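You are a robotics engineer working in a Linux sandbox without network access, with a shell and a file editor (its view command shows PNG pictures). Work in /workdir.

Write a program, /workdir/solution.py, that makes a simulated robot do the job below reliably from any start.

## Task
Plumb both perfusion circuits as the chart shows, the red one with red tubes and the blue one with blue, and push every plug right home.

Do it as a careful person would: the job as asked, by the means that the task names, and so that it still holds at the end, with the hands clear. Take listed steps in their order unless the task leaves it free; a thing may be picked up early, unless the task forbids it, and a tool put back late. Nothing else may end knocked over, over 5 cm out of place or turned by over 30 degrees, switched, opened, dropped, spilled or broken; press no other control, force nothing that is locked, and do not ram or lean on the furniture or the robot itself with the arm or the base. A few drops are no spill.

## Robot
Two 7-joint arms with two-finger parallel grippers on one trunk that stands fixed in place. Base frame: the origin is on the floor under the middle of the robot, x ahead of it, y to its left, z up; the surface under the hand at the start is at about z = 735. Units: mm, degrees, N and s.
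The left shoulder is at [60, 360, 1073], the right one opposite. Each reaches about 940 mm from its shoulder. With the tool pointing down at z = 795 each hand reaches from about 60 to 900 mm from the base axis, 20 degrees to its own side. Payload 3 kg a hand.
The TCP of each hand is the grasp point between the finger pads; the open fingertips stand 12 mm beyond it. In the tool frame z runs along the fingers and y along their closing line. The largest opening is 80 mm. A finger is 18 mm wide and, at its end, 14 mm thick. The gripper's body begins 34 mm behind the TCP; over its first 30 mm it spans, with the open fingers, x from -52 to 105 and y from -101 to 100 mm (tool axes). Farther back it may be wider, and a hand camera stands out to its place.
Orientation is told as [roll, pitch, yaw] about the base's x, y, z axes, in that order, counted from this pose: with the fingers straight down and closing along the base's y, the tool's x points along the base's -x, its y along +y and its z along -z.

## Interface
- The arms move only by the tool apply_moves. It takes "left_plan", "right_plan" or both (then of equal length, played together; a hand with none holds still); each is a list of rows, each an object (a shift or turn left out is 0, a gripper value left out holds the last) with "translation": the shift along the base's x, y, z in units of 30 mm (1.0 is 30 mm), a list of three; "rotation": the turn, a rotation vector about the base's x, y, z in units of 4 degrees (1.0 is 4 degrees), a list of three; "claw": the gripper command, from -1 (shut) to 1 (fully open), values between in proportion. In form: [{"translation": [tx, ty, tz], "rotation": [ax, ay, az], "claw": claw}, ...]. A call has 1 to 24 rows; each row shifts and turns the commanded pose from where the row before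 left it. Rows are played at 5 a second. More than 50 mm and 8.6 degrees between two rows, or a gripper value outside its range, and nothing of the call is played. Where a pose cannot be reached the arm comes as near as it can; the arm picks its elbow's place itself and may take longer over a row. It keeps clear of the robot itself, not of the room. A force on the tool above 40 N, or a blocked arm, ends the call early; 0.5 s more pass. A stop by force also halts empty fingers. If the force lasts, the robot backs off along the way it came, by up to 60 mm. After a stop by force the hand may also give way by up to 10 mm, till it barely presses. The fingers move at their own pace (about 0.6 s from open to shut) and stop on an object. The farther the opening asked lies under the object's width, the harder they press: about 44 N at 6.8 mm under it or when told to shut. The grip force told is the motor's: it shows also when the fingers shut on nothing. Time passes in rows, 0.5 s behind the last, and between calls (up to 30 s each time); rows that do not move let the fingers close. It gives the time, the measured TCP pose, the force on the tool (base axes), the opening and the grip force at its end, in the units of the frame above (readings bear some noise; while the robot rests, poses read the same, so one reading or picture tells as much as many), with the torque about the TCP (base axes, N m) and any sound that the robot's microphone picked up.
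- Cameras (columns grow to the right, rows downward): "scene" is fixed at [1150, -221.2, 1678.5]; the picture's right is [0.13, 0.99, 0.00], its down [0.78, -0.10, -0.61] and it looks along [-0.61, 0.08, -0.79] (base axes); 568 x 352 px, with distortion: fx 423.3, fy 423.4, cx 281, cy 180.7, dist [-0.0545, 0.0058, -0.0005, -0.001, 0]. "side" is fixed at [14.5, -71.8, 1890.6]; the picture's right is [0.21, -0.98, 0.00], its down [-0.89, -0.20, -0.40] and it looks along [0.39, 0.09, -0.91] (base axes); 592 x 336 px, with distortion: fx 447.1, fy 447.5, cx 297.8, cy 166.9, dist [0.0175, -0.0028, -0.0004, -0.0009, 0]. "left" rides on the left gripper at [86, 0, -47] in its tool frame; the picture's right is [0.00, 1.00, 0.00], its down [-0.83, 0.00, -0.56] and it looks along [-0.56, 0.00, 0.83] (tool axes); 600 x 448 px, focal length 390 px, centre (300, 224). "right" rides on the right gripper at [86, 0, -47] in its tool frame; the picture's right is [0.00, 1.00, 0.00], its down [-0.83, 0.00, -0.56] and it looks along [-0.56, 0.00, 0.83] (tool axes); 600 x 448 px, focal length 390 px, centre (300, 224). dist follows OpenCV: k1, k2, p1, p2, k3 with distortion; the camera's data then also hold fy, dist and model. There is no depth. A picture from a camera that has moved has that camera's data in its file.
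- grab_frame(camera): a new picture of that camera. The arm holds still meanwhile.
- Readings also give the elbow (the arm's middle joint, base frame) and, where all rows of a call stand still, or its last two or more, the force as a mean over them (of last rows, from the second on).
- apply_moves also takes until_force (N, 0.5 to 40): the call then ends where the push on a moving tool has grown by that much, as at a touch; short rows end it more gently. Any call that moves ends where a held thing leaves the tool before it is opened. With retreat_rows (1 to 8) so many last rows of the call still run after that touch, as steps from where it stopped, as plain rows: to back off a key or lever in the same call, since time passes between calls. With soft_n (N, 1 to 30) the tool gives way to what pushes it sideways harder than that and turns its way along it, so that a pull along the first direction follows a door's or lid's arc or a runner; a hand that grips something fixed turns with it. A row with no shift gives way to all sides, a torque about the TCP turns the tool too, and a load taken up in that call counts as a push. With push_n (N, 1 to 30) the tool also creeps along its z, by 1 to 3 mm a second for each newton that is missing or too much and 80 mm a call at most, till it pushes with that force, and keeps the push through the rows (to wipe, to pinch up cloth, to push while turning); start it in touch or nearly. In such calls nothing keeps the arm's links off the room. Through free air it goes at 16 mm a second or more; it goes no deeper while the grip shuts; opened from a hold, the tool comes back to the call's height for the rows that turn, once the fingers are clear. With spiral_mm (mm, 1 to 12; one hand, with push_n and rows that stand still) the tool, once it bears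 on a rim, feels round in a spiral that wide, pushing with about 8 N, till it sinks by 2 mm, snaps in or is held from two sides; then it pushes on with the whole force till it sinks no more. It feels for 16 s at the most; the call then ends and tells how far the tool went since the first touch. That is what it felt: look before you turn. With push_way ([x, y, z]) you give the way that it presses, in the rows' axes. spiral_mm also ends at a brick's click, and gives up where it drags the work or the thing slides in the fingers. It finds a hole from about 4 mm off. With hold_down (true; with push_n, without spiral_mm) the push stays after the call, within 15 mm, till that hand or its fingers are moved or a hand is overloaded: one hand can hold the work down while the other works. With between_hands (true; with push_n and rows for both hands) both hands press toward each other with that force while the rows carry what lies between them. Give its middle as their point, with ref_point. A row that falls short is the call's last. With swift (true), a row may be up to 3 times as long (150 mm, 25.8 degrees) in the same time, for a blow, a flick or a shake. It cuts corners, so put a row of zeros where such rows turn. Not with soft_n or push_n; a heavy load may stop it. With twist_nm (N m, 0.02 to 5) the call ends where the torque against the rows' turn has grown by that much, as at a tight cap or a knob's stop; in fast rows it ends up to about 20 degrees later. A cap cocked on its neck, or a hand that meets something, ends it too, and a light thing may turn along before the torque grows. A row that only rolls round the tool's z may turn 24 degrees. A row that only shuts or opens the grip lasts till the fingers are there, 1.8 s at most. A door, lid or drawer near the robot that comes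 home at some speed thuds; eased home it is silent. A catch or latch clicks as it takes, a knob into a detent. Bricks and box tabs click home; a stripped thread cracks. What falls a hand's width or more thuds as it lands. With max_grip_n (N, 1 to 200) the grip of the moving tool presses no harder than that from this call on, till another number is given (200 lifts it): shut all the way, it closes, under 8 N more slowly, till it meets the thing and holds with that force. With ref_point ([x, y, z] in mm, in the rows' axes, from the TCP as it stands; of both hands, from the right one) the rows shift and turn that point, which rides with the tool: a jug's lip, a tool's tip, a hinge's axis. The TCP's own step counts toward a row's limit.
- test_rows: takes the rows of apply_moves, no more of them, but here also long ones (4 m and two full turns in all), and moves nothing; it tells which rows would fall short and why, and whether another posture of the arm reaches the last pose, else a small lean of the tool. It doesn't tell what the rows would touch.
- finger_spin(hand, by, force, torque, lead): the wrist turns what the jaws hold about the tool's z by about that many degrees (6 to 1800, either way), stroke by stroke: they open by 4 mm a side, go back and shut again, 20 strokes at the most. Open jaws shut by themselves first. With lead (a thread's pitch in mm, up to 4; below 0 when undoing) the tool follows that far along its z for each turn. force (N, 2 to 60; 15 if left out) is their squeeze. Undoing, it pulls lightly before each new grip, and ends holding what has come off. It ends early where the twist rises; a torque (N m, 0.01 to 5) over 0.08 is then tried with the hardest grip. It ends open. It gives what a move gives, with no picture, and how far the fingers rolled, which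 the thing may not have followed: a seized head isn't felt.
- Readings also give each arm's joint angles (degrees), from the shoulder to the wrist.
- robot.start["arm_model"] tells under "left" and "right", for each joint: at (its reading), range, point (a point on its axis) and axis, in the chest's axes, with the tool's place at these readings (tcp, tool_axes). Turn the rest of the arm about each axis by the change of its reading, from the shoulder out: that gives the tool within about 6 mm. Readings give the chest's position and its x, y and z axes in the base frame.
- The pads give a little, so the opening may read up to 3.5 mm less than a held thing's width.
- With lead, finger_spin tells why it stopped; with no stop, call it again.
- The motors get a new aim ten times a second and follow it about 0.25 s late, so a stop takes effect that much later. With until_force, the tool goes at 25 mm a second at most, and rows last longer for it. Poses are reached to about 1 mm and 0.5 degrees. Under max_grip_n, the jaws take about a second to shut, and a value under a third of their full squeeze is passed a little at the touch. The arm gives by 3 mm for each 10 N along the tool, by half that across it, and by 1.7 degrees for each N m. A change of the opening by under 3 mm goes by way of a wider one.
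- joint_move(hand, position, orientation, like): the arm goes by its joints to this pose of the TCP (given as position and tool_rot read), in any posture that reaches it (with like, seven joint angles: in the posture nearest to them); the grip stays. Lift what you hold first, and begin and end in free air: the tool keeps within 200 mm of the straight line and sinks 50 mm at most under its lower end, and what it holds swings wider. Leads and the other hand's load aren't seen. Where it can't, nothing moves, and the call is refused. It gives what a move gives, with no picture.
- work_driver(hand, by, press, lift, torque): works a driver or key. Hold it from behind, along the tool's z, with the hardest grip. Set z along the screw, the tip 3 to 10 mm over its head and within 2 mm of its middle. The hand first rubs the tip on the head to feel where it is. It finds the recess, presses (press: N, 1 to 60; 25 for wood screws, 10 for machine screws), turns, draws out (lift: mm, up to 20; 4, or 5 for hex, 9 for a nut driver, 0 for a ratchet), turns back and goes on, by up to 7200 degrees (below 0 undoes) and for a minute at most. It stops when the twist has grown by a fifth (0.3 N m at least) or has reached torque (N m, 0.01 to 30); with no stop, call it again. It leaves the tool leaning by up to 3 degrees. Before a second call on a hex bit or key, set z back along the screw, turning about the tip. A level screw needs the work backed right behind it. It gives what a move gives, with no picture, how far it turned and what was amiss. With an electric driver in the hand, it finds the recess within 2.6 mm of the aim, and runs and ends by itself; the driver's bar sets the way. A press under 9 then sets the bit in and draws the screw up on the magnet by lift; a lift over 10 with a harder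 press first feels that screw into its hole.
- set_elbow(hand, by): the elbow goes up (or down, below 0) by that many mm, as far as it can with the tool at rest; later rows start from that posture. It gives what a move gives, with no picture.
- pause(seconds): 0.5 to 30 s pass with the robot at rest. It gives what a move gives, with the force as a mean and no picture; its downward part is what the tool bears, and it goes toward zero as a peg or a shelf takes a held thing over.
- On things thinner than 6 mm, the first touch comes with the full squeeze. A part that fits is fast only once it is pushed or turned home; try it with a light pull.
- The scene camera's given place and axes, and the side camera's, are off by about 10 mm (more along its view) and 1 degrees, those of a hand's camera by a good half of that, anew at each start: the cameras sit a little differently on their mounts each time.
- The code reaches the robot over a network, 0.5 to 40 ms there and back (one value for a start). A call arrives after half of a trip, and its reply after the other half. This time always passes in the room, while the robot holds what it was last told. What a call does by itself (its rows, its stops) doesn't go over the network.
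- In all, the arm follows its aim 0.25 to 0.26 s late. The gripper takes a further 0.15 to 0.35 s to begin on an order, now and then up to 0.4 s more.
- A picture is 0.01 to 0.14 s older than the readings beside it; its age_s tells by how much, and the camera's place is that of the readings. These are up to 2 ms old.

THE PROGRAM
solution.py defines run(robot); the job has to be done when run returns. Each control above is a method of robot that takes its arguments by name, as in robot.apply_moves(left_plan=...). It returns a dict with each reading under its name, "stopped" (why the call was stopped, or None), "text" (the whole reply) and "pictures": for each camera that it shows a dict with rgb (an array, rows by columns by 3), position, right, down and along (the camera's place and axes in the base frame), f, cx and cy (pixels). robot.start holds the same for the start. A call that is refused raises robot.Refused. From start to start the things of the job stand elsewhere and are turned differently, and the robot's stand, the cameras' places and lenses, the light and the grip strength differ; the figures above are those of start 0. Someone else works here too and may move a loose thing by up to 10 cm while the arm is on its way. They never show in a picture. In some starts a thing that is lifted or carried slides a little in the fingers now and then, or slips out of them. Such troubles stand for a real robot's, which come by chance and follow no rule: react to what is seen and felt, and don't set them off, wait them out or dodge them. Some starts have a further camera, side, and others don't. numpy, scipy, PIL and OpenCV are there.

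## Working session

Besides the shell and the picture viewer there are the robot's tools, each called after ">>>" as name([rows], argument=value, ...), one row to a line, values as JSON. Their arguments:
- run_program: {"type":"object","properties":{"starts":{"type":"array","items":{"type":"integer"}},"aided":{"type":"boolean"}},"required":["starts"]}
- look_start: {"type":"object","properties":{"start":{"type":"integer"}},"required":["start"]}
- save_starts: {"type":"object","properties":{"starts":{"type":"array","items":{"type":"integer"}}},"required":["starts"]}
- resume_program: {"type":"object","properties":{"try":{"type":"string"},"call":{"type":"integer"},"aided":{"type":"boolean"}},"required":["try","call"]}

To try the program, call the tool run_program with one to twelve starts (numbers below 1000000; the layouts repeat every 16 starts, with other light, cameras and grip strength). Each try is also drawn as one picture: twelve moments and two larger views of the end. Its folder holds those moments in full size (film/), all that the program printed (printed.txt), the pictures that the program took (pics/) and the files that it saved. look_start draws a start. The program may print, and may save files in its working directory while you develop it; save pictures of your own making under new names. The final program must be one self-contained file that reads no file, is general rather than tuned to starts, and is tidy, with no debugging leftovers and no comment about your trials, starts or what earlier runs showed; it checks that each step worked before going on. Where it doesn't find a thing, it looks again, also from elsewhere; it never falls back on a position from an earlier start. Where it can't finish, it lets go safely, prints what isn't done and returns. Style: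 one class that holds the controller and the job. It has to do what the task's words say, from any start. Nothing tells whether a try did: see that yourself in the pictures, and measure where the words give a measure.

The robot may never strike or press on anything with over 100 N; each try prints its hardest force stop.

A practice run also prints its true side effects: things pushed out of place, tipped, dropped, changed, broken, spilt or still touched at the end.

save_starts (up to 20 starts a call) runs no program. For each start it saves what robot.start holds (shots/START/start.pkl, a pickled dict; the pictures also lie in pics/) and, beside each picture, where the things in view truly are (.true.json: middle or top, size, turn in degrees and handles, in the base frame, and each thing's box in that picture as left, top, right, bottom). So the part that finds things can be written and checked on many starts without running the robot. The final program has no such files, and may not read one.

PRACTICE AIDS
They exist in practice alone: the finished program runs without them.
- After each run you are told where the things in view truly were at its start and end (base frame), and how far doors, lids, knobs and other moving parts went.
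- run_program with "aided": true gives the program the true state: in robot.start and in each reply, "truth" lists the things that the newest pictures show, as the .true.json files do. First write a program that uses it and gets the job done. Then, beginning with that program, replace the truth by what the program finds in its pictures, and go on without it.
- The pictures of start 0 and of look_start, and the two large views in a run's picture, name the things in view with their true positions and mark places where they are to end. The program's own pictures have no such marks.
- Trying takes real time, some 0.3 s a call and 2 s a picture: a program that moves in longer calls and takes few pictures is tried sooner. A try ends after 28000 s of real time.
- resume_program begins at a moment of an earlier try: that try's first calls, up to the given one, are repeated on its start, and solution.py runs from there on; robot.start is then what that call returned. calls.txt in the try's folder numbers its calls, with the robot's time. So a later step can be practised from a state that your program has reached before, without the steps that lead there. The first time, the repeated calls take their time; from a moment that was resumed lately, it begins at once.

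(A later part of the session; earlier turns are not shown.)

```bash
cd /workdir; ls; ls src dev; cat dev/build.sh; wc -l src/*; cat src/p0_head*
```

```text
__pycache__
dev
pics
runs
shots
solution.py
src
start0
v
dev:
ba0.py
base.py
build.sh
cal.pkl
data.py
e1.py
e2.py
ed.py
ev.py
exp1.py
exp2.py
exp3.py
exp4.py
exp_lib.py
g.py
he0.npy
ikfit.py
kin.py
load.py
mk_plugs.py
mock.py
mont.py
ortho0.py
plugs.pkl
proto.py
rig0.py
rigs.json
show.py
survey.py
t_cal.py
t_cal2.py
t_cal3.py
t_chart.py
t_disp.py
t_exit.py
t_grasp.py
t_grasp2.py
t_ik.py
t_insp.py
t_insp2.py
t_insp3.py
t_insp4.py
t_lays.py
t_near.py
t_near2.py
t_near3.py
t_near4.py
t_near5.py
t_order.py
t_plan.py
t_plate.py
t_plug.py
t_port.py
t_port2.py
t_port3.py
t_port4.py
t_port5.py
t_port6.py
t_ref.py
t_self.py
t_stat.py
t_sweep.py
t_touch.py
t_trace.py
t_x.py
t_y.py
t_zoom.py
wrap.py

src:
p0_head.py
p1_move.py
p2_see.py
p3_plug.py
p4_plan.py
p5_job.py
#!/bin/bash
cd /workdir; cat src/p*.py > solution.py
if [ "$1" != clean ]; then cat dev/wrap.py >> solution.py; [ -n "$1" ] && sed -i "s#^RESUME = None#RESUME = '$1'#" solution.py; fi
python3 -m py_compile solution.py && wc -l solution.py
  131 src/p0_head.py
  259 src/p1_move.py
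  139 src/p2_see.py
  150 src/p3_plug.py
  256 src/p4_plan.py
  339 src/p5_job.py
 1274 total
"""Plumbs the red and the blue perfusion circuit, each with the arm on its side.

Places on the rig are given as (u, v, z): u away from the robot, v from the rig's middle line
out to the circuit's own side, z above the plate's foot. Headings are in degrees: 0 points at
the robot, 90 outward and 180 at the chart. A plug is told by its tip and its axis, which points
the way it goes in. A pose is a pair of the TCP's place and the tool's axes.
"""
import re
import time
from collections import Counter
from contextlib import suppress
from itertools import product, takewhile
from types import SimpleNamespace

import cv2
import numpy as np
from scipy.ndimage import map_coordinates, maximum_filter
from scipy.optimize import least_squares
from scipy.spatial.transform import Rotation

UP = np.array([0.0, 0.0, 1.0])
TOOL_DOWN = np.diag([-1.0, 1.0, -1.0])
TABLE = 735.0
SIDE = {"left": 1, "right": -1}
OTHER = {"left": "right", "right": "left"}
COLOUR = {"left": "red", "right": "blue"}

PORTS = {
    "FEED": (109.5, 185, 88), "WASTE": (-20.7, 185, 88),
    "PUMP IN": (83.6, 89, 50), "PUMP OUT": (83.6, 41, 50),
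    "TRAP IN": (-30.8, 30, 50.2), "TRAP OUT": (-30.8, 74, 50.2),
    "CHIP IN": (-115.8, 90, 42.2), "CHIP OUT": (-115.8, 146, 42.2),
}
LINKS = [("PUMP IN", "FEED"), ("PUMP OUT", "TRAP IN"), ("CHIP IN", "TRAP OUT"), ("CHIP OUT", "WASTE")]
# Ways to bring a tube's first plug in, best first: the stance, the heading along which the free end
# is laid down, the plug's tilt aloft, and how far the hand faces along that heading aloft (0 to 1).
# A stance is the heading from a port to the hand; at the pump it is the hand's roll about the plug.
LAYS = {
    "PUMP IN": [(15, 0, -35, 1), (10, 0, -35, 1), (15, 0, 0, 1)],
    "PUMP OUT": [(0, 7, -35, 1), (10, 7, -35, 1), (0, 10, 0, 1)],
    "CHIP IN": [(-60, 95, 45, 1), (-45, 95, 45, 1), (-60, 95, 0, 1), (-70, 90, 0, 0.5), (-45, 90, 45, 0.5)],
    "CHIP OUT": [(-33, 95, 45, 1), (-22, 95, 45, 1), (-40, 95, 45, 1), (-10, 95, 45, 1), (-38, 100, 0, 1),
                 (-38, 118, 0, 0), (-42, 124, 0, 0)],
}
# Where the free end then comes to lie.
LANDINGS = {"PUMP IN": (-150, 85), "PUMP OUT": (-150, 50), "CHIP IN": (-70, 265), "CHIP OUT": (-60, 310)}
STANCES = {"FEED": (100, 80, 120, 60), "WASTE": (85, 70, 100, 120), "TRAP IN": (0, -12, -25, -40),
           "TRAP OUT": (0, -12, 15, 30, 45), **{port: [lay[0] for lay in lays] for port, lays in LAYS.items()}}
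# Stops on the way down: distance from the goal, height above it, and the shares left of the tilt and the yaw.
UPRIGHT_DESCENT = ((100, 230, 1, 1), (100, 92, 1, 1), (65, 65, 0.6, 0.8), (32, 47, 0.3, 0.4), (0, 30, 0, 0))
LEVEL_DESCENT = ((135, 250, 1, 1), (135, 115, 1, 1), (70, 55, 0.4, 1), (28, 20, 0, 0.5), (22, 8, 0, 0))
TABLE_DESCENT = ((170, 280, 1, 1), (170, 170, 1, 1), (90, 90, 0.5, 1), (35, 25, 0, 1))
# Angles between a held plug and the fingers: those that suit the ports, and those that only serve to shift a tube.
SLANTS, STEEP_SLANTS = (45, 50, 40, 55, 62, 70), (80, 90, 100, 110)
# Ways to push a plug aside: the fingers' lean and the length of the stroke.
# Leaning fingers get in nearer to the rig but tend to wedge the plug, so their stroke is short.
SWEEPS = ((-8, 110), (0, 110), (10, 35), (25, 22))
# Where a hand camera looks: a place on the rig, and the distance, heading and tilt from which it does.
RIG_OUTLOOKS = (
    [((-20, 60, 50), 330, 0, 25), ((10, 90, 50), 260, -30, 48), ((-10, 110, 50), 260, 90, 40),
     ((-10, 110, 50), 250, 160, 10)],
    [((60, 140, 60), 280, 90, 15), ((-60, 110, 50), 280, -60, 20), ((50, 70, 50), 300, 10, 45)],
    [((0, 100, 50), 380, 120, 25), ((0, 100, 50), 380, -20, 35), ((0, 100, 50), 320, 60, 30)],
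)
TABLE_OUTLOOKS = [((-40, 320, 0), 400, 0, 14), ((0, 370, 0), 400, 45, 25), ((100, 340, 0), 400, 100, 15)]
SEARCH_AREAS = [(-110, 330), (130, 330), (0, 480), (-60, 130), (60, 130), (-100, 0)]
BEARINGS = [(90, 28), (-60, 22), (170, 15), (20, 25), (130, 30), (60, 10), (-20, 30), (-110, 25)]
BLOCKS = [(-155, 157, -222, 222, 10), (-140, -92, 73, 163, 21), (-128, -103, 81, 156, 42),
          (-50, -16, 15, 90, 50), (83.6, 148, 19, 112, 78)]
DRUMS = [(109.5, 185, 20, 88), (-20.7, 185, 20, 88), (109.5, 185, 25, 65), (-20.7, 185, 25, 65), (122, 65, 24, 89)]
# Balls of 60 mm radius on the arm, each as a joint and an offset along its axis.
ARM_BULGES = ((2, -90), (3, -55), (3, 55), (4, -290), (4, -150), (5, -70), (5, 70))
CAMERA_AT = np.array([86.0, 0.0, -47.0])
CAMERA_ALONG = np.array([-0.56, 0.0, 0.83])
CAMERA_TILT = 34.0
FINGER_ROW = 375
ELBOW = (40, 167)
BODY_RADIUS, BODY_HALF, TIP_AHEAD = 6.7, 11.0, 19.0
NOZZLE, PLUG_LENGTH, TUBE_LENGTH = 8.0, 38.0, 220.0
OPENING, HOVER, CARRY_HEIGHT, NEAREST_ALOFT, ENOUGH_LEEWAY = 24.0, 12.0, 1080.0, 370.0, 10.0
COST_LIMITS, ATTEMPTS = (13, 22, 40), 10


class Plumber:
    """The controller of both arms and the plumbing job."""

    def __init__(self, robot):
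        self.robot = robot
        self.reading = robot.start
        self.model = {hand: {name: np.array(value, float) for name, value in model.items()}
                      for hand, model in robot.start["arm_model"].items() if hand in SIDE}
        self.rng = np.random.default_rng(0)
        self.origin = np.array([550.0, 0.0, TABLE])
        self.turn = np.eye(3)
        self.size = 1.0
        self.mount = {hand: np.zeros(6) for hand in SIDE}
        self.balance = {}
        self.probes = self.plug_probes()
        self.aim = {hand: self.pose(hand) for hand in SIDE}
        self.heard = []
        self.seated = set()
        self.proud = {}
        self.pushed_home = Counter()
        self.loose = {hand: [] for hand in SIDE}
        self.in_sight = []
        self.trail = []
        self.shunned = []
        self.grasps_tried = []
        self.lays_tried = Counter()
        self.port_offset = {key: np.zeros(3) for key in product(SIDE, PORTS)}

    @staticmethod
    def unit(v):
        return v / np.maximum(np.linalg.norm(v, axis=-1, keepdims=True), 1e-9)

    def place(self, hand, uvz):
        """Base coordinates of a place on the side of this hand's circuit."""
        return self.origin + (np.asarray(uvz, float) * [1, SIDE[hand], 1]) @ self.turn.T

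    def local(self, hand, point):
        return (point - self.origin) @ self.turn * [1, SIDE[hand], 1]

    def heading(self, hand, degrees):
        a = np.radians(degrees)
        return self.turn @ [-np.cos(a), SIDE[hand] * np.sin(a), 0]

    def port(self, hand, name):
        """The middle of a port's mouth and the way into it."""
        way = self.turn[:, 0] if name.startswith("PUMP") else -UP
        return self.place(hand, self.size * np.array(PORTS[name])) + self.port_offset[hand, name], way
```

```bash
cd /workdir; cat src/p1_move* src/p2_see*
```

```text
    # ------------------------------------------------------------------ the arms' geometry

    @staticmethod
    def spin(axis, degrees):
        return Rotation.from_rotvec(np.radians(degrees) * axis).as_matrix()

    @staticmethod
    def tool_axes(axis, side, slant):
        """The tool that holds a plug of this axis at a slant to its fingers, with the camera on that side."""
        a = np.radians(slant)
        x, z = np.sin(a) * axis + np.cos(a) * side, np.cos(a) * axis - np.sin(a) * side
        return np.stack([x, np.cross(z, x), z], 1)

    @staticmethod
    def subdivide(poses, step=25.0, angle=6.0):
        """The path through these poses, without the first, in steps of at most that length and angle."""
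        path = []
        for (p0, r0), (p1, r1) in zip(poses, poses[1:]):
            turn = Rotation.from_matrix(r1 @ r0.T).as_rotvec()
            count = int(max(np.linalg.norm(p1 - p0) / step, np.degrees(np.linalg.norm(turn)) / angle)) + 1
            shares = np.arange(1, count + 1)[:, None] / count
            path += zip(p0 + shares * (p1 - p0), Rotation.from_rotvec(shares * turn).as_matrix() @ r0)
        return path

    @staticmethod
    def hand_shape(opening):
        """Balls (x, y, z, radius) that outline the fingers, the gripper, its camera and the wrist."""
        balls = [(x * (9 + (12 - z) / 25), side * (opening / 2 + y * (14 + (12 - z) / 4)), z, (12 - z) / 25)
                 for x, side, y, z in [*product((-1, 1), (-1, 1), (0, 1), (12, 7, 2, -10, -22, -34)),
                                       *product((-0.5, 0, 0.5), (-1, 1), (0, 1), [12]),
                                       *product((-1, 1), (-1, 1), (0.33, 0.67), [12])]]
        balls += [(side * x, y, z, 13) for side, y in product((-1, 1), range(-90, 91, 15))
                  for x, z in ((12, -45), (12, -68), (21, -100) if abs(y) < 50 else (12, -90))]
        balls += [(-44, y, z, 11) for y, z in product((-10, 10), (-58, -79))]
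        balls += [(x, y, z, 5) for y, (x, z) in product((-15, 0, 15), ((97, -53), (113, -75), (93, -88), (77, -66)))]
        balls += [(60, 0, -88, 14), (0, 70, -132, 25)] + [(0, 0, z, 52) for z in (-150, -200, -250)]
        return np.array(balls)

    def outer_distance(self, points):
        """Signed distance to the chart, the wall on the right and the things on the next table to the left."""
        u, v, z = np.moveaxis((points - self.origin) @ self.turn, -1, 0)
        chart = np.max([0.87 * (168 + 0.57 * z - u), np.abs(v) - 360, z - 275, 22 - z], axis=0)
        return np.min([chart, v + 650, np.maximum(655 - v, z - 200)], axis=0)

    def room_distance(self, points, aloft=False):
        """Signed distance to all that an arm must not touch; aloft, also to wherever tubes may be."""
        u, v, z = np.moveaxis((points - self.origin) @ self.turn, -1, 0)
        arm_feet = np.maximum(np.hypot(points[..., 0] - 60, np.abs(points[..., 1]) - 360) - 75, z - 400)
        distance = np.minimum(self.outer_distance(points), arm_feet)
        if aloft:
            arches = 175 if self.seated else 100
            return np.min([distance, z - 40, np.max([np.abs(u) - 170, np.abs(v) - 240, z - arches], axis=0)], axis=0)
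        for key in self.seated:
            mouth, way = self.port(*key)
            spine = mouth + np.clip((points - mouth) @ way, -25, 0)[..., None] * way
            distance = np.minimum(distance, np.linalg.norm(points - spine, axis=-1) - BODY_RADIUS)
        return np.minimum(distance, self.rig_distance(points))

    def clearance(self, poses, opening, aloft=False):
        """How far the hand stays from the room at each of these poses."""
        balls = self.hand_shape(opening)
        places, turns = map(np.array, zip(*poses))
        points = places[:, None] + balls[:, :3] @ turns.transpose(0, 2, 1)
        return (self.room_distance(points, aloft) - balls[:, 3]).min(1)

    def chain(self, hand, q):
        """For a batch of joint angles: the TCP, the tool's axes, and each joint's place and axis."""
        model, chest = self.model[hand], np.array(self.reading["chest position"])
        turn, shift, joints, axes = np.tile(np.eye(3), (len(q), 1, 1)), chest, [], []
        for point, axis, angle in zip(model["point"], self.unit(model["axis"]), (q - model["at"]).T):
            joints.append(turn @ point + shift)
            axes.append(turn @ axis)
            turn = turn @ Rotation.from_rotvec(np.radians(angle)[:, None] * axis).as_matrix()
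            shift = joints[-1] - turn @ point
        return turn @ model["tcp"] + shift, turn @ model["tool_axes"].T, np.stack(joints, 1), np.stack(axes, 1)

    def converge(self, hand, q, pose, rounds, shy=0.0):
        """Steps joint angles toward a pose as the robot does; shy ones also shrink from their limits.

        Gives the angles and their leeway in degrees, which is negative where the pose isn't reached.
        """
        low, high = self.model[hand]["range"].T
        for i in range(rounds):
            tcp, tool, joints, axes = self.chain(hand, q)
            skew = pose[1] @ tool.transpose(0, 2, 1)
            miss = np.c_[(pose[0] - tcp) / 300, Rotation.from_matrix(skew).as_rotvec()]
            jacobian = np.concatenate([np.cross(axes, tcp[:, None] - joints) / 300, axes], 2)
            gram = jacobian.transpose(0, 2, 1) @ jacobian + 1e-3 * np.eye(6)
            urge = np.radians(np.maximum(low + 35 - q, 0) ** 2 - np.maximum(q - high + 35, 0) ** 2) / 35
            urge = urge * shy * (i < rounds - 3)
            rest = np.linalg.solve(gram, (miss - (urge[:, None] @ jacobian)[:, 0])[..., None])
            step = np.degrees(urge + (jacobian @ rest)[..., 0])
            q = np.clip(q + step * 20 / np.maximum(np.abs(step).max(1, keepdims=True), 20), low, high)
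        leeway = np.minimum(np.minimum(q - low, high - q).min(1), 150 * np.sqrt(np.linalg.eigvalsh(gram)[:, 0]))
        leeway = np.min([leeway, self.arm_clearance(joints, axes) / 2, 155 - np.abs(q[:, 4]),
                         2 * (q[:, 3] - ELBOW[0]), 2 * (ELBOW[1] - q[:, 3]),
                         *(np.abs(q - refused).max(1) - 15 for refused in self.shunned)], axis=0)
        return q, np.where(np.linalg.norm(miss, axis=1) < 0.015, leeway, -1)

    def arm_clearance(self, joints, axes):
        """How far the forearm stays from the room, and the bulges of the links from what stands round the rig."""
        forearm = joints[:, 3:4] + np.linspace(0, 1, 4)[:, None] * (joints[:, 4:5] - joints[:, 3:4])
        bulges = np.stack([joints[:, joint] + offset * axes[:, joint] for joint, offset in ARM_BULGES], 1)
        return np.minimum(self.room_distance(forearm).min(1) - 75, self.outer_distance(bulges).min(1) - 60)

    def posture(self, hand, before, guided=(), after=()):
        """How the arm best follows a path, or None if it cannot.

        On the guided stretch the joints are told where to go; before and after it the robot moves them least.
        Gives the first joint angles, the guided poses each with its angles, and the least leeway on the way.
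        """
        now = self.angles(hand)
        seeds = [0, 0, 0, 120, 0, 60, -45] + self.rng.normal(size=(48, 7)) * [55, 35, 55, 15, 55, 25, 90]
        seeds = np.clip(np.r_[[now] * 2, seeds], *self.model[hand]["range"].T)
        q, leeway = self.converge(hand, seeds, before[0], 30, np.arange(len(seeds))[:, None] % 2)
        track = q[:, None]
        legs = (self.subdivide(before, 40, 10), self.subdivide([before[-1], *guided], 100, 22),
                self.subdivide([[*before, *guided][-1], *after], 40, 10))
        for pose, shy in [(pose, shy) for leg, shy in zip(legs, (0, 0.2, 0)) for pose in leg]:
            track, leeway = track[leeway > 0], leeway[leeway > 0]
            if not len(track):
                return None
            q, here = self.converge(hand, track[:, -1], pose, 7 if shy else 3, shy)
            jerk = np.abs(q - track[:, -1]).max(1)
            track, leeway = np.concatenate([track, q[:, None]], 1), np.min([leeway, here, 60 - jerk], axis=0)
        awkward = 0.03 * np.abs(track[:, 0, [2, 4]]).sum(1) + 0.02 * np.linalg.norm(track[:, 0] - now, axis=1)
        best = np.argmax(np.minimum(leeway, 18) + np.minimum(leeway, 6) - awkward - 100 * (leeway <= 0))
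        if leeway[best] <= 0:
            return None
        return SimpleNamespace(q=track[best, 0], leeway=leeway[best],
                               waypoints=list(zip(track[best, 1 + len(legs[0]):], legs[1])))

    def reachable(self, hand, poses):
        """As much of a path as the arm can follow from its present posture, but its first leg in any case."""
        q, steps = self.angles(hand)[None], self.subdivide([self.aim[hand]] + poses, 15)
        first_leg = len(self.subdivide([self.aim[hand], poses[0]], 15))
        for count, pose in enumerate(steps):
            q, (leeway,) = self.converge(hand, q, pose, 3)
            if leeway < 3 and count >= first_leg:
                return steps[:count]
        return steps

    # ------------------------------------------------------------------ moving

    def act(self, name, **arguments):
        """Calls the robot, keeps its readings and notes what its microphone heard."""
        reply = getattr(self.robot, name)(**arguments)
        if "time" in reply:
            self.reading = reply
        self.heard += re.findall(r"snap|pop", " ".join(re.findall(r"heard: (.*)", reply["text"])))
        return reply

    def pose(self, hand):
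        turn = Rotation.from_euler("xyz", self.reading[hand + "_tool_rot"], degrees=True).as_matrix()
        return np.array(self.reading[hand + "_position"], float), turn @ TOOL_DOWN

    def angles(self, hand):
        return np.array(self.reading[hand + "_joint angles"], float)

    def set_claw(self, hand, opening):
        self.act("apply_moves", **{hand + "_plan": [{"claw": opening / 40 - 1}]})
        return self.reading[hand + "_grip_width"]

    def follow(self, hand, poses, step=25.0, **options):
        """Moves the tool straight from pose to pose; gives how far short of the last one it ends."""
        path = [self.aim[hand]] + self.subdivide([self.aim[hand]] + poses, step)
        rows = [{"translation": ((p1 - p0) / 30).tolist(),
                 "rotation": (Rotation.from_matrix(r1 @ r0.T).as_rotvec(degrees=True) / 4).tolist()}
                for (p0, r0), (p1, r1) in zip(path, path[1:])] + [{}]
        stopped = any(self.act("apply_moves", **{hand + "_plan": rows[i:i + 24]}, **options)["stopped"]
                      for i in range(0, len(rows), 24))
        shortfall = np.linalg.norm(self.pose(hand)[0] - path[-1][0])
        self.aim[hand] = self.pose(hand) if stopped or shortfall > 6 else path[-1]
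        return shortfall

    def move(self, hand, poses, slack=6.0):
        if self.follow(hand, poses, 18) > slack:
            raise RuntimeError("the hand did not get where it was sent")

    def route(self, hand, goal, first_try):
        """The postures through which the joints can swing to the goal clear of the room and the tubes, if any."""
        now, (low, high) = self.angles(hand), self.model[hand]["range"].T
        other_hand = self.pose(OTHER[hand])[0]

        def sweep(vias):
            q = np.concatenate([np.linspace(now, vias, 12, False, axis=1), np.linspace(vias, goal, 13, axis=1)], 1)
            tcp, tool, joints, axes = self.chain(hand, q.reshape(-1, 7))
            box = np.c_[tcp - np.minimum(tcp[0], tcp[-1]) + [50, 200, 50], np.maximum(tcp[0], tcp[-1]) + 200 - tcp]
            gaps = np.min([self.clearance(zip(tcp, tool), 40, aloft=True), self.arm_clearance(joints, axes) - 12,
                           box.min(1), np.linalg.norm(tcp - other_hand, axis=1) - 280], axis=0)
            places = np.concatenate([q, tcp.reshape(len(q), -1, 3) / 3], 2)
            return gaps.reshape(len(q), -1), np.linalg.norm(np.diff(places, axis=1), axis=2)

        def score(vias):
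            gaps, strides = sweep(vias)
            intrusion = np.maximum(12 - gaps, 0)
            cramp = np.maximum(12 - np.minimum(vias - low, high - vias), 0).sum(1)
            return -(strides * (1 + (intrusion[:, 1:] + intrusion[:, :-1]) / 4)).sum(1) - 100 * cramp

        via = (now + goal) / 2
        if first_try and sweep(via[None])[0].min() > 5:
            return [goal]
        via = self.climb(score, via + self.rng.normal(size=7) * 25 * (not first_try), [30] * 7, 7 if first_try else 4)
        gaps = sweep(via[None])[0][0]
        return [via, goal] if gaps.min() > min(gaps[0], gaps[-1], 0) - 10 else []

    def joint_move(self, hand, q, pose):
        """Moves the joints straight to these angles at this pose; gives why the move was stopped, or None."""
        tool_rot = Rotation.from_matrix(pose[1] @ TOOL_DOWN).as_euler("xyz", degrees=True)
        stopped = self.act("joint_move", hand=hand, position=pose[0].tolist(), orientation=tool_rot.tolist(),
                           like=q.tolist())["stopped"]
        self.aim[hand] = self.pose(hand) if stopped else pose
        return stopped

    def swing(self, hand, goal, pose=None):
        """Moves the joints to these angles, in stages that keep the tool on its way; False if one is refused."""
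        now = self.angles(hand)
        stages = np.linspace(now, goal, int(np.abs(goal - now)[:6].max() / 80) + 2)[1:]
        poses = list(zip(*self.chain(hand, stages)[:2]))
        for stage in zip(stages, poses[:-1] + [pose or poses[-1]]):
            origin = self.angles(hand), self.aim[hand]
            try:
                stopped = self.joint_move(hand, *stage)
                if "blocked" in str(stopped):
                    self.joint_move(hand, *origin)
            except self.robot.Refused:
                return False
            self.trail.append(origin)
            if stopped:
                raise RuntimeError("the arm was stopped on its way")
        return True

    def travel(self, hand, pose, q):
        """Goes through free air to a pose in that posture; if there is no way, shuns the posture and gives False."""
        for attempt in range(4):
            route = self.route(hand, q, attempt == 0)
            if route and all(self.swing(hand, via) for via in route[:-1]) and self.swing(hand, q, pose):
                return True
        self.shunned.append(q)
        return False

    def go(self, hand, pose):
        """Goes through free air to a pose in whichever posture suits it; False if it is out of reach."""
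        arms = takewhile(bool, (self.posture(hand, [pose]) for _ in range(3)))
        return any(self.travel(hand, pose, arm.q) for arm in arms)

    def holds(self, hand):
        return 2 < self.reading[hand + "_grip_width"] < 17

    def carry(self, hand, waypoints, slack=6.0):
        """Takes the held plug through poses, each with the joint angles to have there or with None."""
        for q, pose in waypoints:
            if q is None or not self.swing(hand, q, pose):
                self.trail.append((None, self.aim[hand]))
                self.move(hand, [pose], slack)
            if not self.holds(hand):
                raise RuntimeError("the plug slipped out of the fingers")

    # ------------------------------------------------------------------ pictures

    def view(self, camera, picture):
        """A picture with its brightness and with how red and how blue each pixel is."""
        rgb = picture["rgb"].astype(np.float32) + 6
        if camera not in self.balance:
            grey = np.median((rgb / rgb.mean(2, keepdims=True))[rgb.min(2) > 60], axis=0)
            self.balance[camera] = (1 / grey).astype(np.float32)
        r, g, b = (rgb * self.balance[camera]).transpose(2, 0, 1)
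        tint = {"red": np.clip((0.85 - np.maximum(g, b) / r) / 0.38, 0, 1),
                "blue": np.clip((0.85 - r / b) / 0.35, 0, 1) * (b > g)}
        return SimpleNamespace(
            camera=camera, value=rgb.max(2), tint=tint, coloured=np.maximum(*tint.values()),
            eye=np.array(picture["position"], float),
            axes=np.stack([picture["right"], picture["down"], picture["along"]], 1),
            f=picture["f"], centre=np.array([picture["cx"], picture["cy"]]),
            k1=picture["dist"][0] if "dist" in picture else 0.0)

    def optics(self, view):
        """Where the camera truly was, and its axes."""
        mount = self.mount.get(view.camera, np.zeros(6))
        return view.eye + view.axes @ mount[:3], view.axes @ Rotation.from_rotvec(mount[3:]).as_matrix()

    def project(self, view, points):
        eye, axes = self.optics(view)
        q = (points - eye) @ axes
        xy = q[..., :2] / np.maximum(q[..., 2:], 1.0)
        if view.k1:
            xy = xy * (1 + view.k1 * np.minimum((xy ** 2).sum(-1, keepdims=True), 1))
        return xy * view.f + view.centre

    def sample(self, view, image, points):
        pixel = self.project(view, points)
        return map_coordinates(image, [pixel[..., 1], pixel[..., 0]], order=1)

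    def in_frame(self, view, points, border=6):
        x, y = np.moveaxis(self.project(view, points), -1, 0)
        return (x > border) & (x < view.value.shape[1] - border) & (y > border) & (y < FINGER_ROW)

    # ------------------------------------------------------------------ the rig

    def match_rig(self, views):
        """Places the rig roughly, by its coloured caps, pump heads, traps and chip holders."""
        marks = [(u + 12 * np.cos(a), v + 12 * np.sin(a), 87)
                 for u, v in ((109, 185), (-21, 185), (122, 65)) for a in np.arange(6) * np.pi / 3]
        marks += [(u, v, 50) for u in (-42, -22) for v in (22, 42, 62, 82)]
        marks += [(-134, v, 21) for v in (80, 100, 120, 140, 156)]

        def best(xs, ys, yaws, blur):
            grid = np.array(list(product(xs, ys, yaws)), float)
            turns = Rotation.from_rotvec(np.radians(grid[:, 2:]) * UP).as_matrix()
            score = 0
            for hand, view in product(SIDE, views):
                points = np.einsum("nij,mj->nmi", turns, np.array(marks) * [1, SIDE[hand], 1])
                points += np.c_[grid[:, :2], np.full(len(grid), TABLE)][:, None]
                tint = cv2.GaussianBlur(view.tint[COLOUR[hand]], (0, 0), blur * view.f / 500)
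                score = score + self.sample(view, tint, points).mean(1)
            return grid[np.argmax(score)]

        x, y, yaw = best(range(350, 800, 15), range(-350, 351, 15), range(-30, 31, 6), 5)
        x, y, yaw = best(x + np.arange(-15, 16, 3), y + np.arange(-15, 16, 3), yaw + np.arange(-6, 7), 2)
        self.origin = np.array([x, y, TABLE])
        self.turn = Rotation.from_rotvec(np.radians(yaw) * UP).as_matrix()

    def port_patch(self, view, key, reach):
        """The face round a port, seen square on: its points, brightness and likeness to a dark hole."""
        mouth, way = self.port(*key)
        if not self.in_frame(view, mouth) or self.unit(mouth - self.optics(view)[0]) @ way < 0.4:
            return None
        steps = np.arange(-reach - 6, reach + 6.1, 0.5)
        across = self.turn[:, 1]
        points = mouth + steps[:, None, None] * across + steps[None, :, None] * np.cross(way, across)
        value = self.sample(view, view.value, points)
        smooth = cv2.GaussianBlur(value, (0, 0), 1.6)
        ring = np.min([np.roll(smooth, (round(9 * np.cos(a)), round(9 * np.sin(a))), (0, 1))
                       for a in np.arange(12) * np.pi / 6], axis=0)
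        hole = np.clip(1 - (smooth + 10) / (ring + 10), 0, 1)
        return points, value, np.pad(hole[12:-12, 12:-12], 12)

    def sight_ports(self, view, reach):
        """The pixels of the open ports that lie within reach (mm) of where they are expected."""
        patches = {key: self.port_patch(view, key, reach) for key in self.port_offset
                   if reach < 10 or not key[1].startswith("PUMP")}
        patches = {key: patch for key, patch in patches.items() if patch}
        if not patches:
            return []
        votes = sum(maximum_filter(np.minimum(hole, 0.4), 13) for _, _, hole in patches.values())
        rows, columns = np.indices(votes.shape)
        i, j = np.unravel_index(np.argmax(cv2.GaussianBlur(votes, (0, 0), 3)), votes.shape)
        agreed = np.hypot(rows - i, columns - j) < 14
        sightings = []
        for key, (points, value, hole) in patches.items():
            i, j = np.unravel_index(np.argmax(hole * agreed), hole.shape)
            if hole[i, j] < 0.2:
                continue
            for _ in range(3):
                disc = np.hypot(rows - i, columns - j) < 8
                low, high = value[disc].min(), np.percentile(value[disc], 75)
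                weight = np.clip((high - value) / (high - low + 1) - 0.35, 0, 0.3) * disc + 1e-9
                i, j = np.average(rows, weights=weight), np.average(columns, weights=weight)
            sightings.append((view, key, self.project(view, np.average(points.reshape(-1, 3), 0, weight.ravel()))))
        return sightings

    def adjust(self, sightings, port_slack):
        """Fits the rig's pose, the ports and both camera mounts; returns each sighting's miss in pixels."""
        keys = list(self.port_offset)
        groups = {}
        for view, key, pixel in sightings:
            groups.setdefault(id(view), (view, [], []))
            groups[id(view)][1].append(key)
            groups[id(view)][2].append(pixel)
        slack = np.r_[1e3, 1e3, 1, 1, 0.01, np.tile([8, 8, 15, 0.02, 0.02, 0.02], 2), [port_slack] * 3 * len(keys)]

        def misses(x):
            self.origin = x[:3] + TABLE * UP
            self.turn = Rotation.from_rotvec(x[3] * UP).as_matrix()
            self.size = 1 + x[4]
            self.mount = dict(zip(SIDE, x[5:17].reshape(2, 6)))
            self.port_offset = dict(zip(keys, x[17:].reshape(-1, 3)))
            mouths = {key: self.port(*key)[0] for key in keys}
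            return np.concatenate([self.project(view, np.array([mouths[key] for key in seen])) - pixels
                                   for view, seen, pixels in groups.values()])

        start = np.r_[self.origin - TABLE * UP, Rotation.from_matrix(self.turn).as_rotvec()[2], self.size - 1,
                      np.ravel(list(self.mount.values())), np.zeros(3 * len(keys))]
        fit = least_squares(lambda x: np.r_[misses(x).ravel() / 0.3, x / slack], start,
                            loss="soft_l1", x_scale=np.minimum(slack, 5), max_nfev=25)
        return np.linalg.norm(misses(fit.x), axis=1)

    def calibrate(self, views):
        """Measures the ports and the camera mounts; True if every port was seen and all agrees."""
        for reach, port_slack in ((28, 0.05), (7, 0.05), (3, 0.15)):
            sightings = [s for view in views for s in self.sight_ports(view, reach)]
            if len(sightings) < 20:
                return False
            good = [s for s, miss in zip(sightings, self.adjust(sightings, port_slack)) if miss < 1]
        return (len(good) > 0.7 * len(sightings) and {key for _, key, _ in good} == set(self.port_offset)
                and all(sum(view.camera == hand for view, _, _ in good) >= 14 for hand in SIDE))
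```

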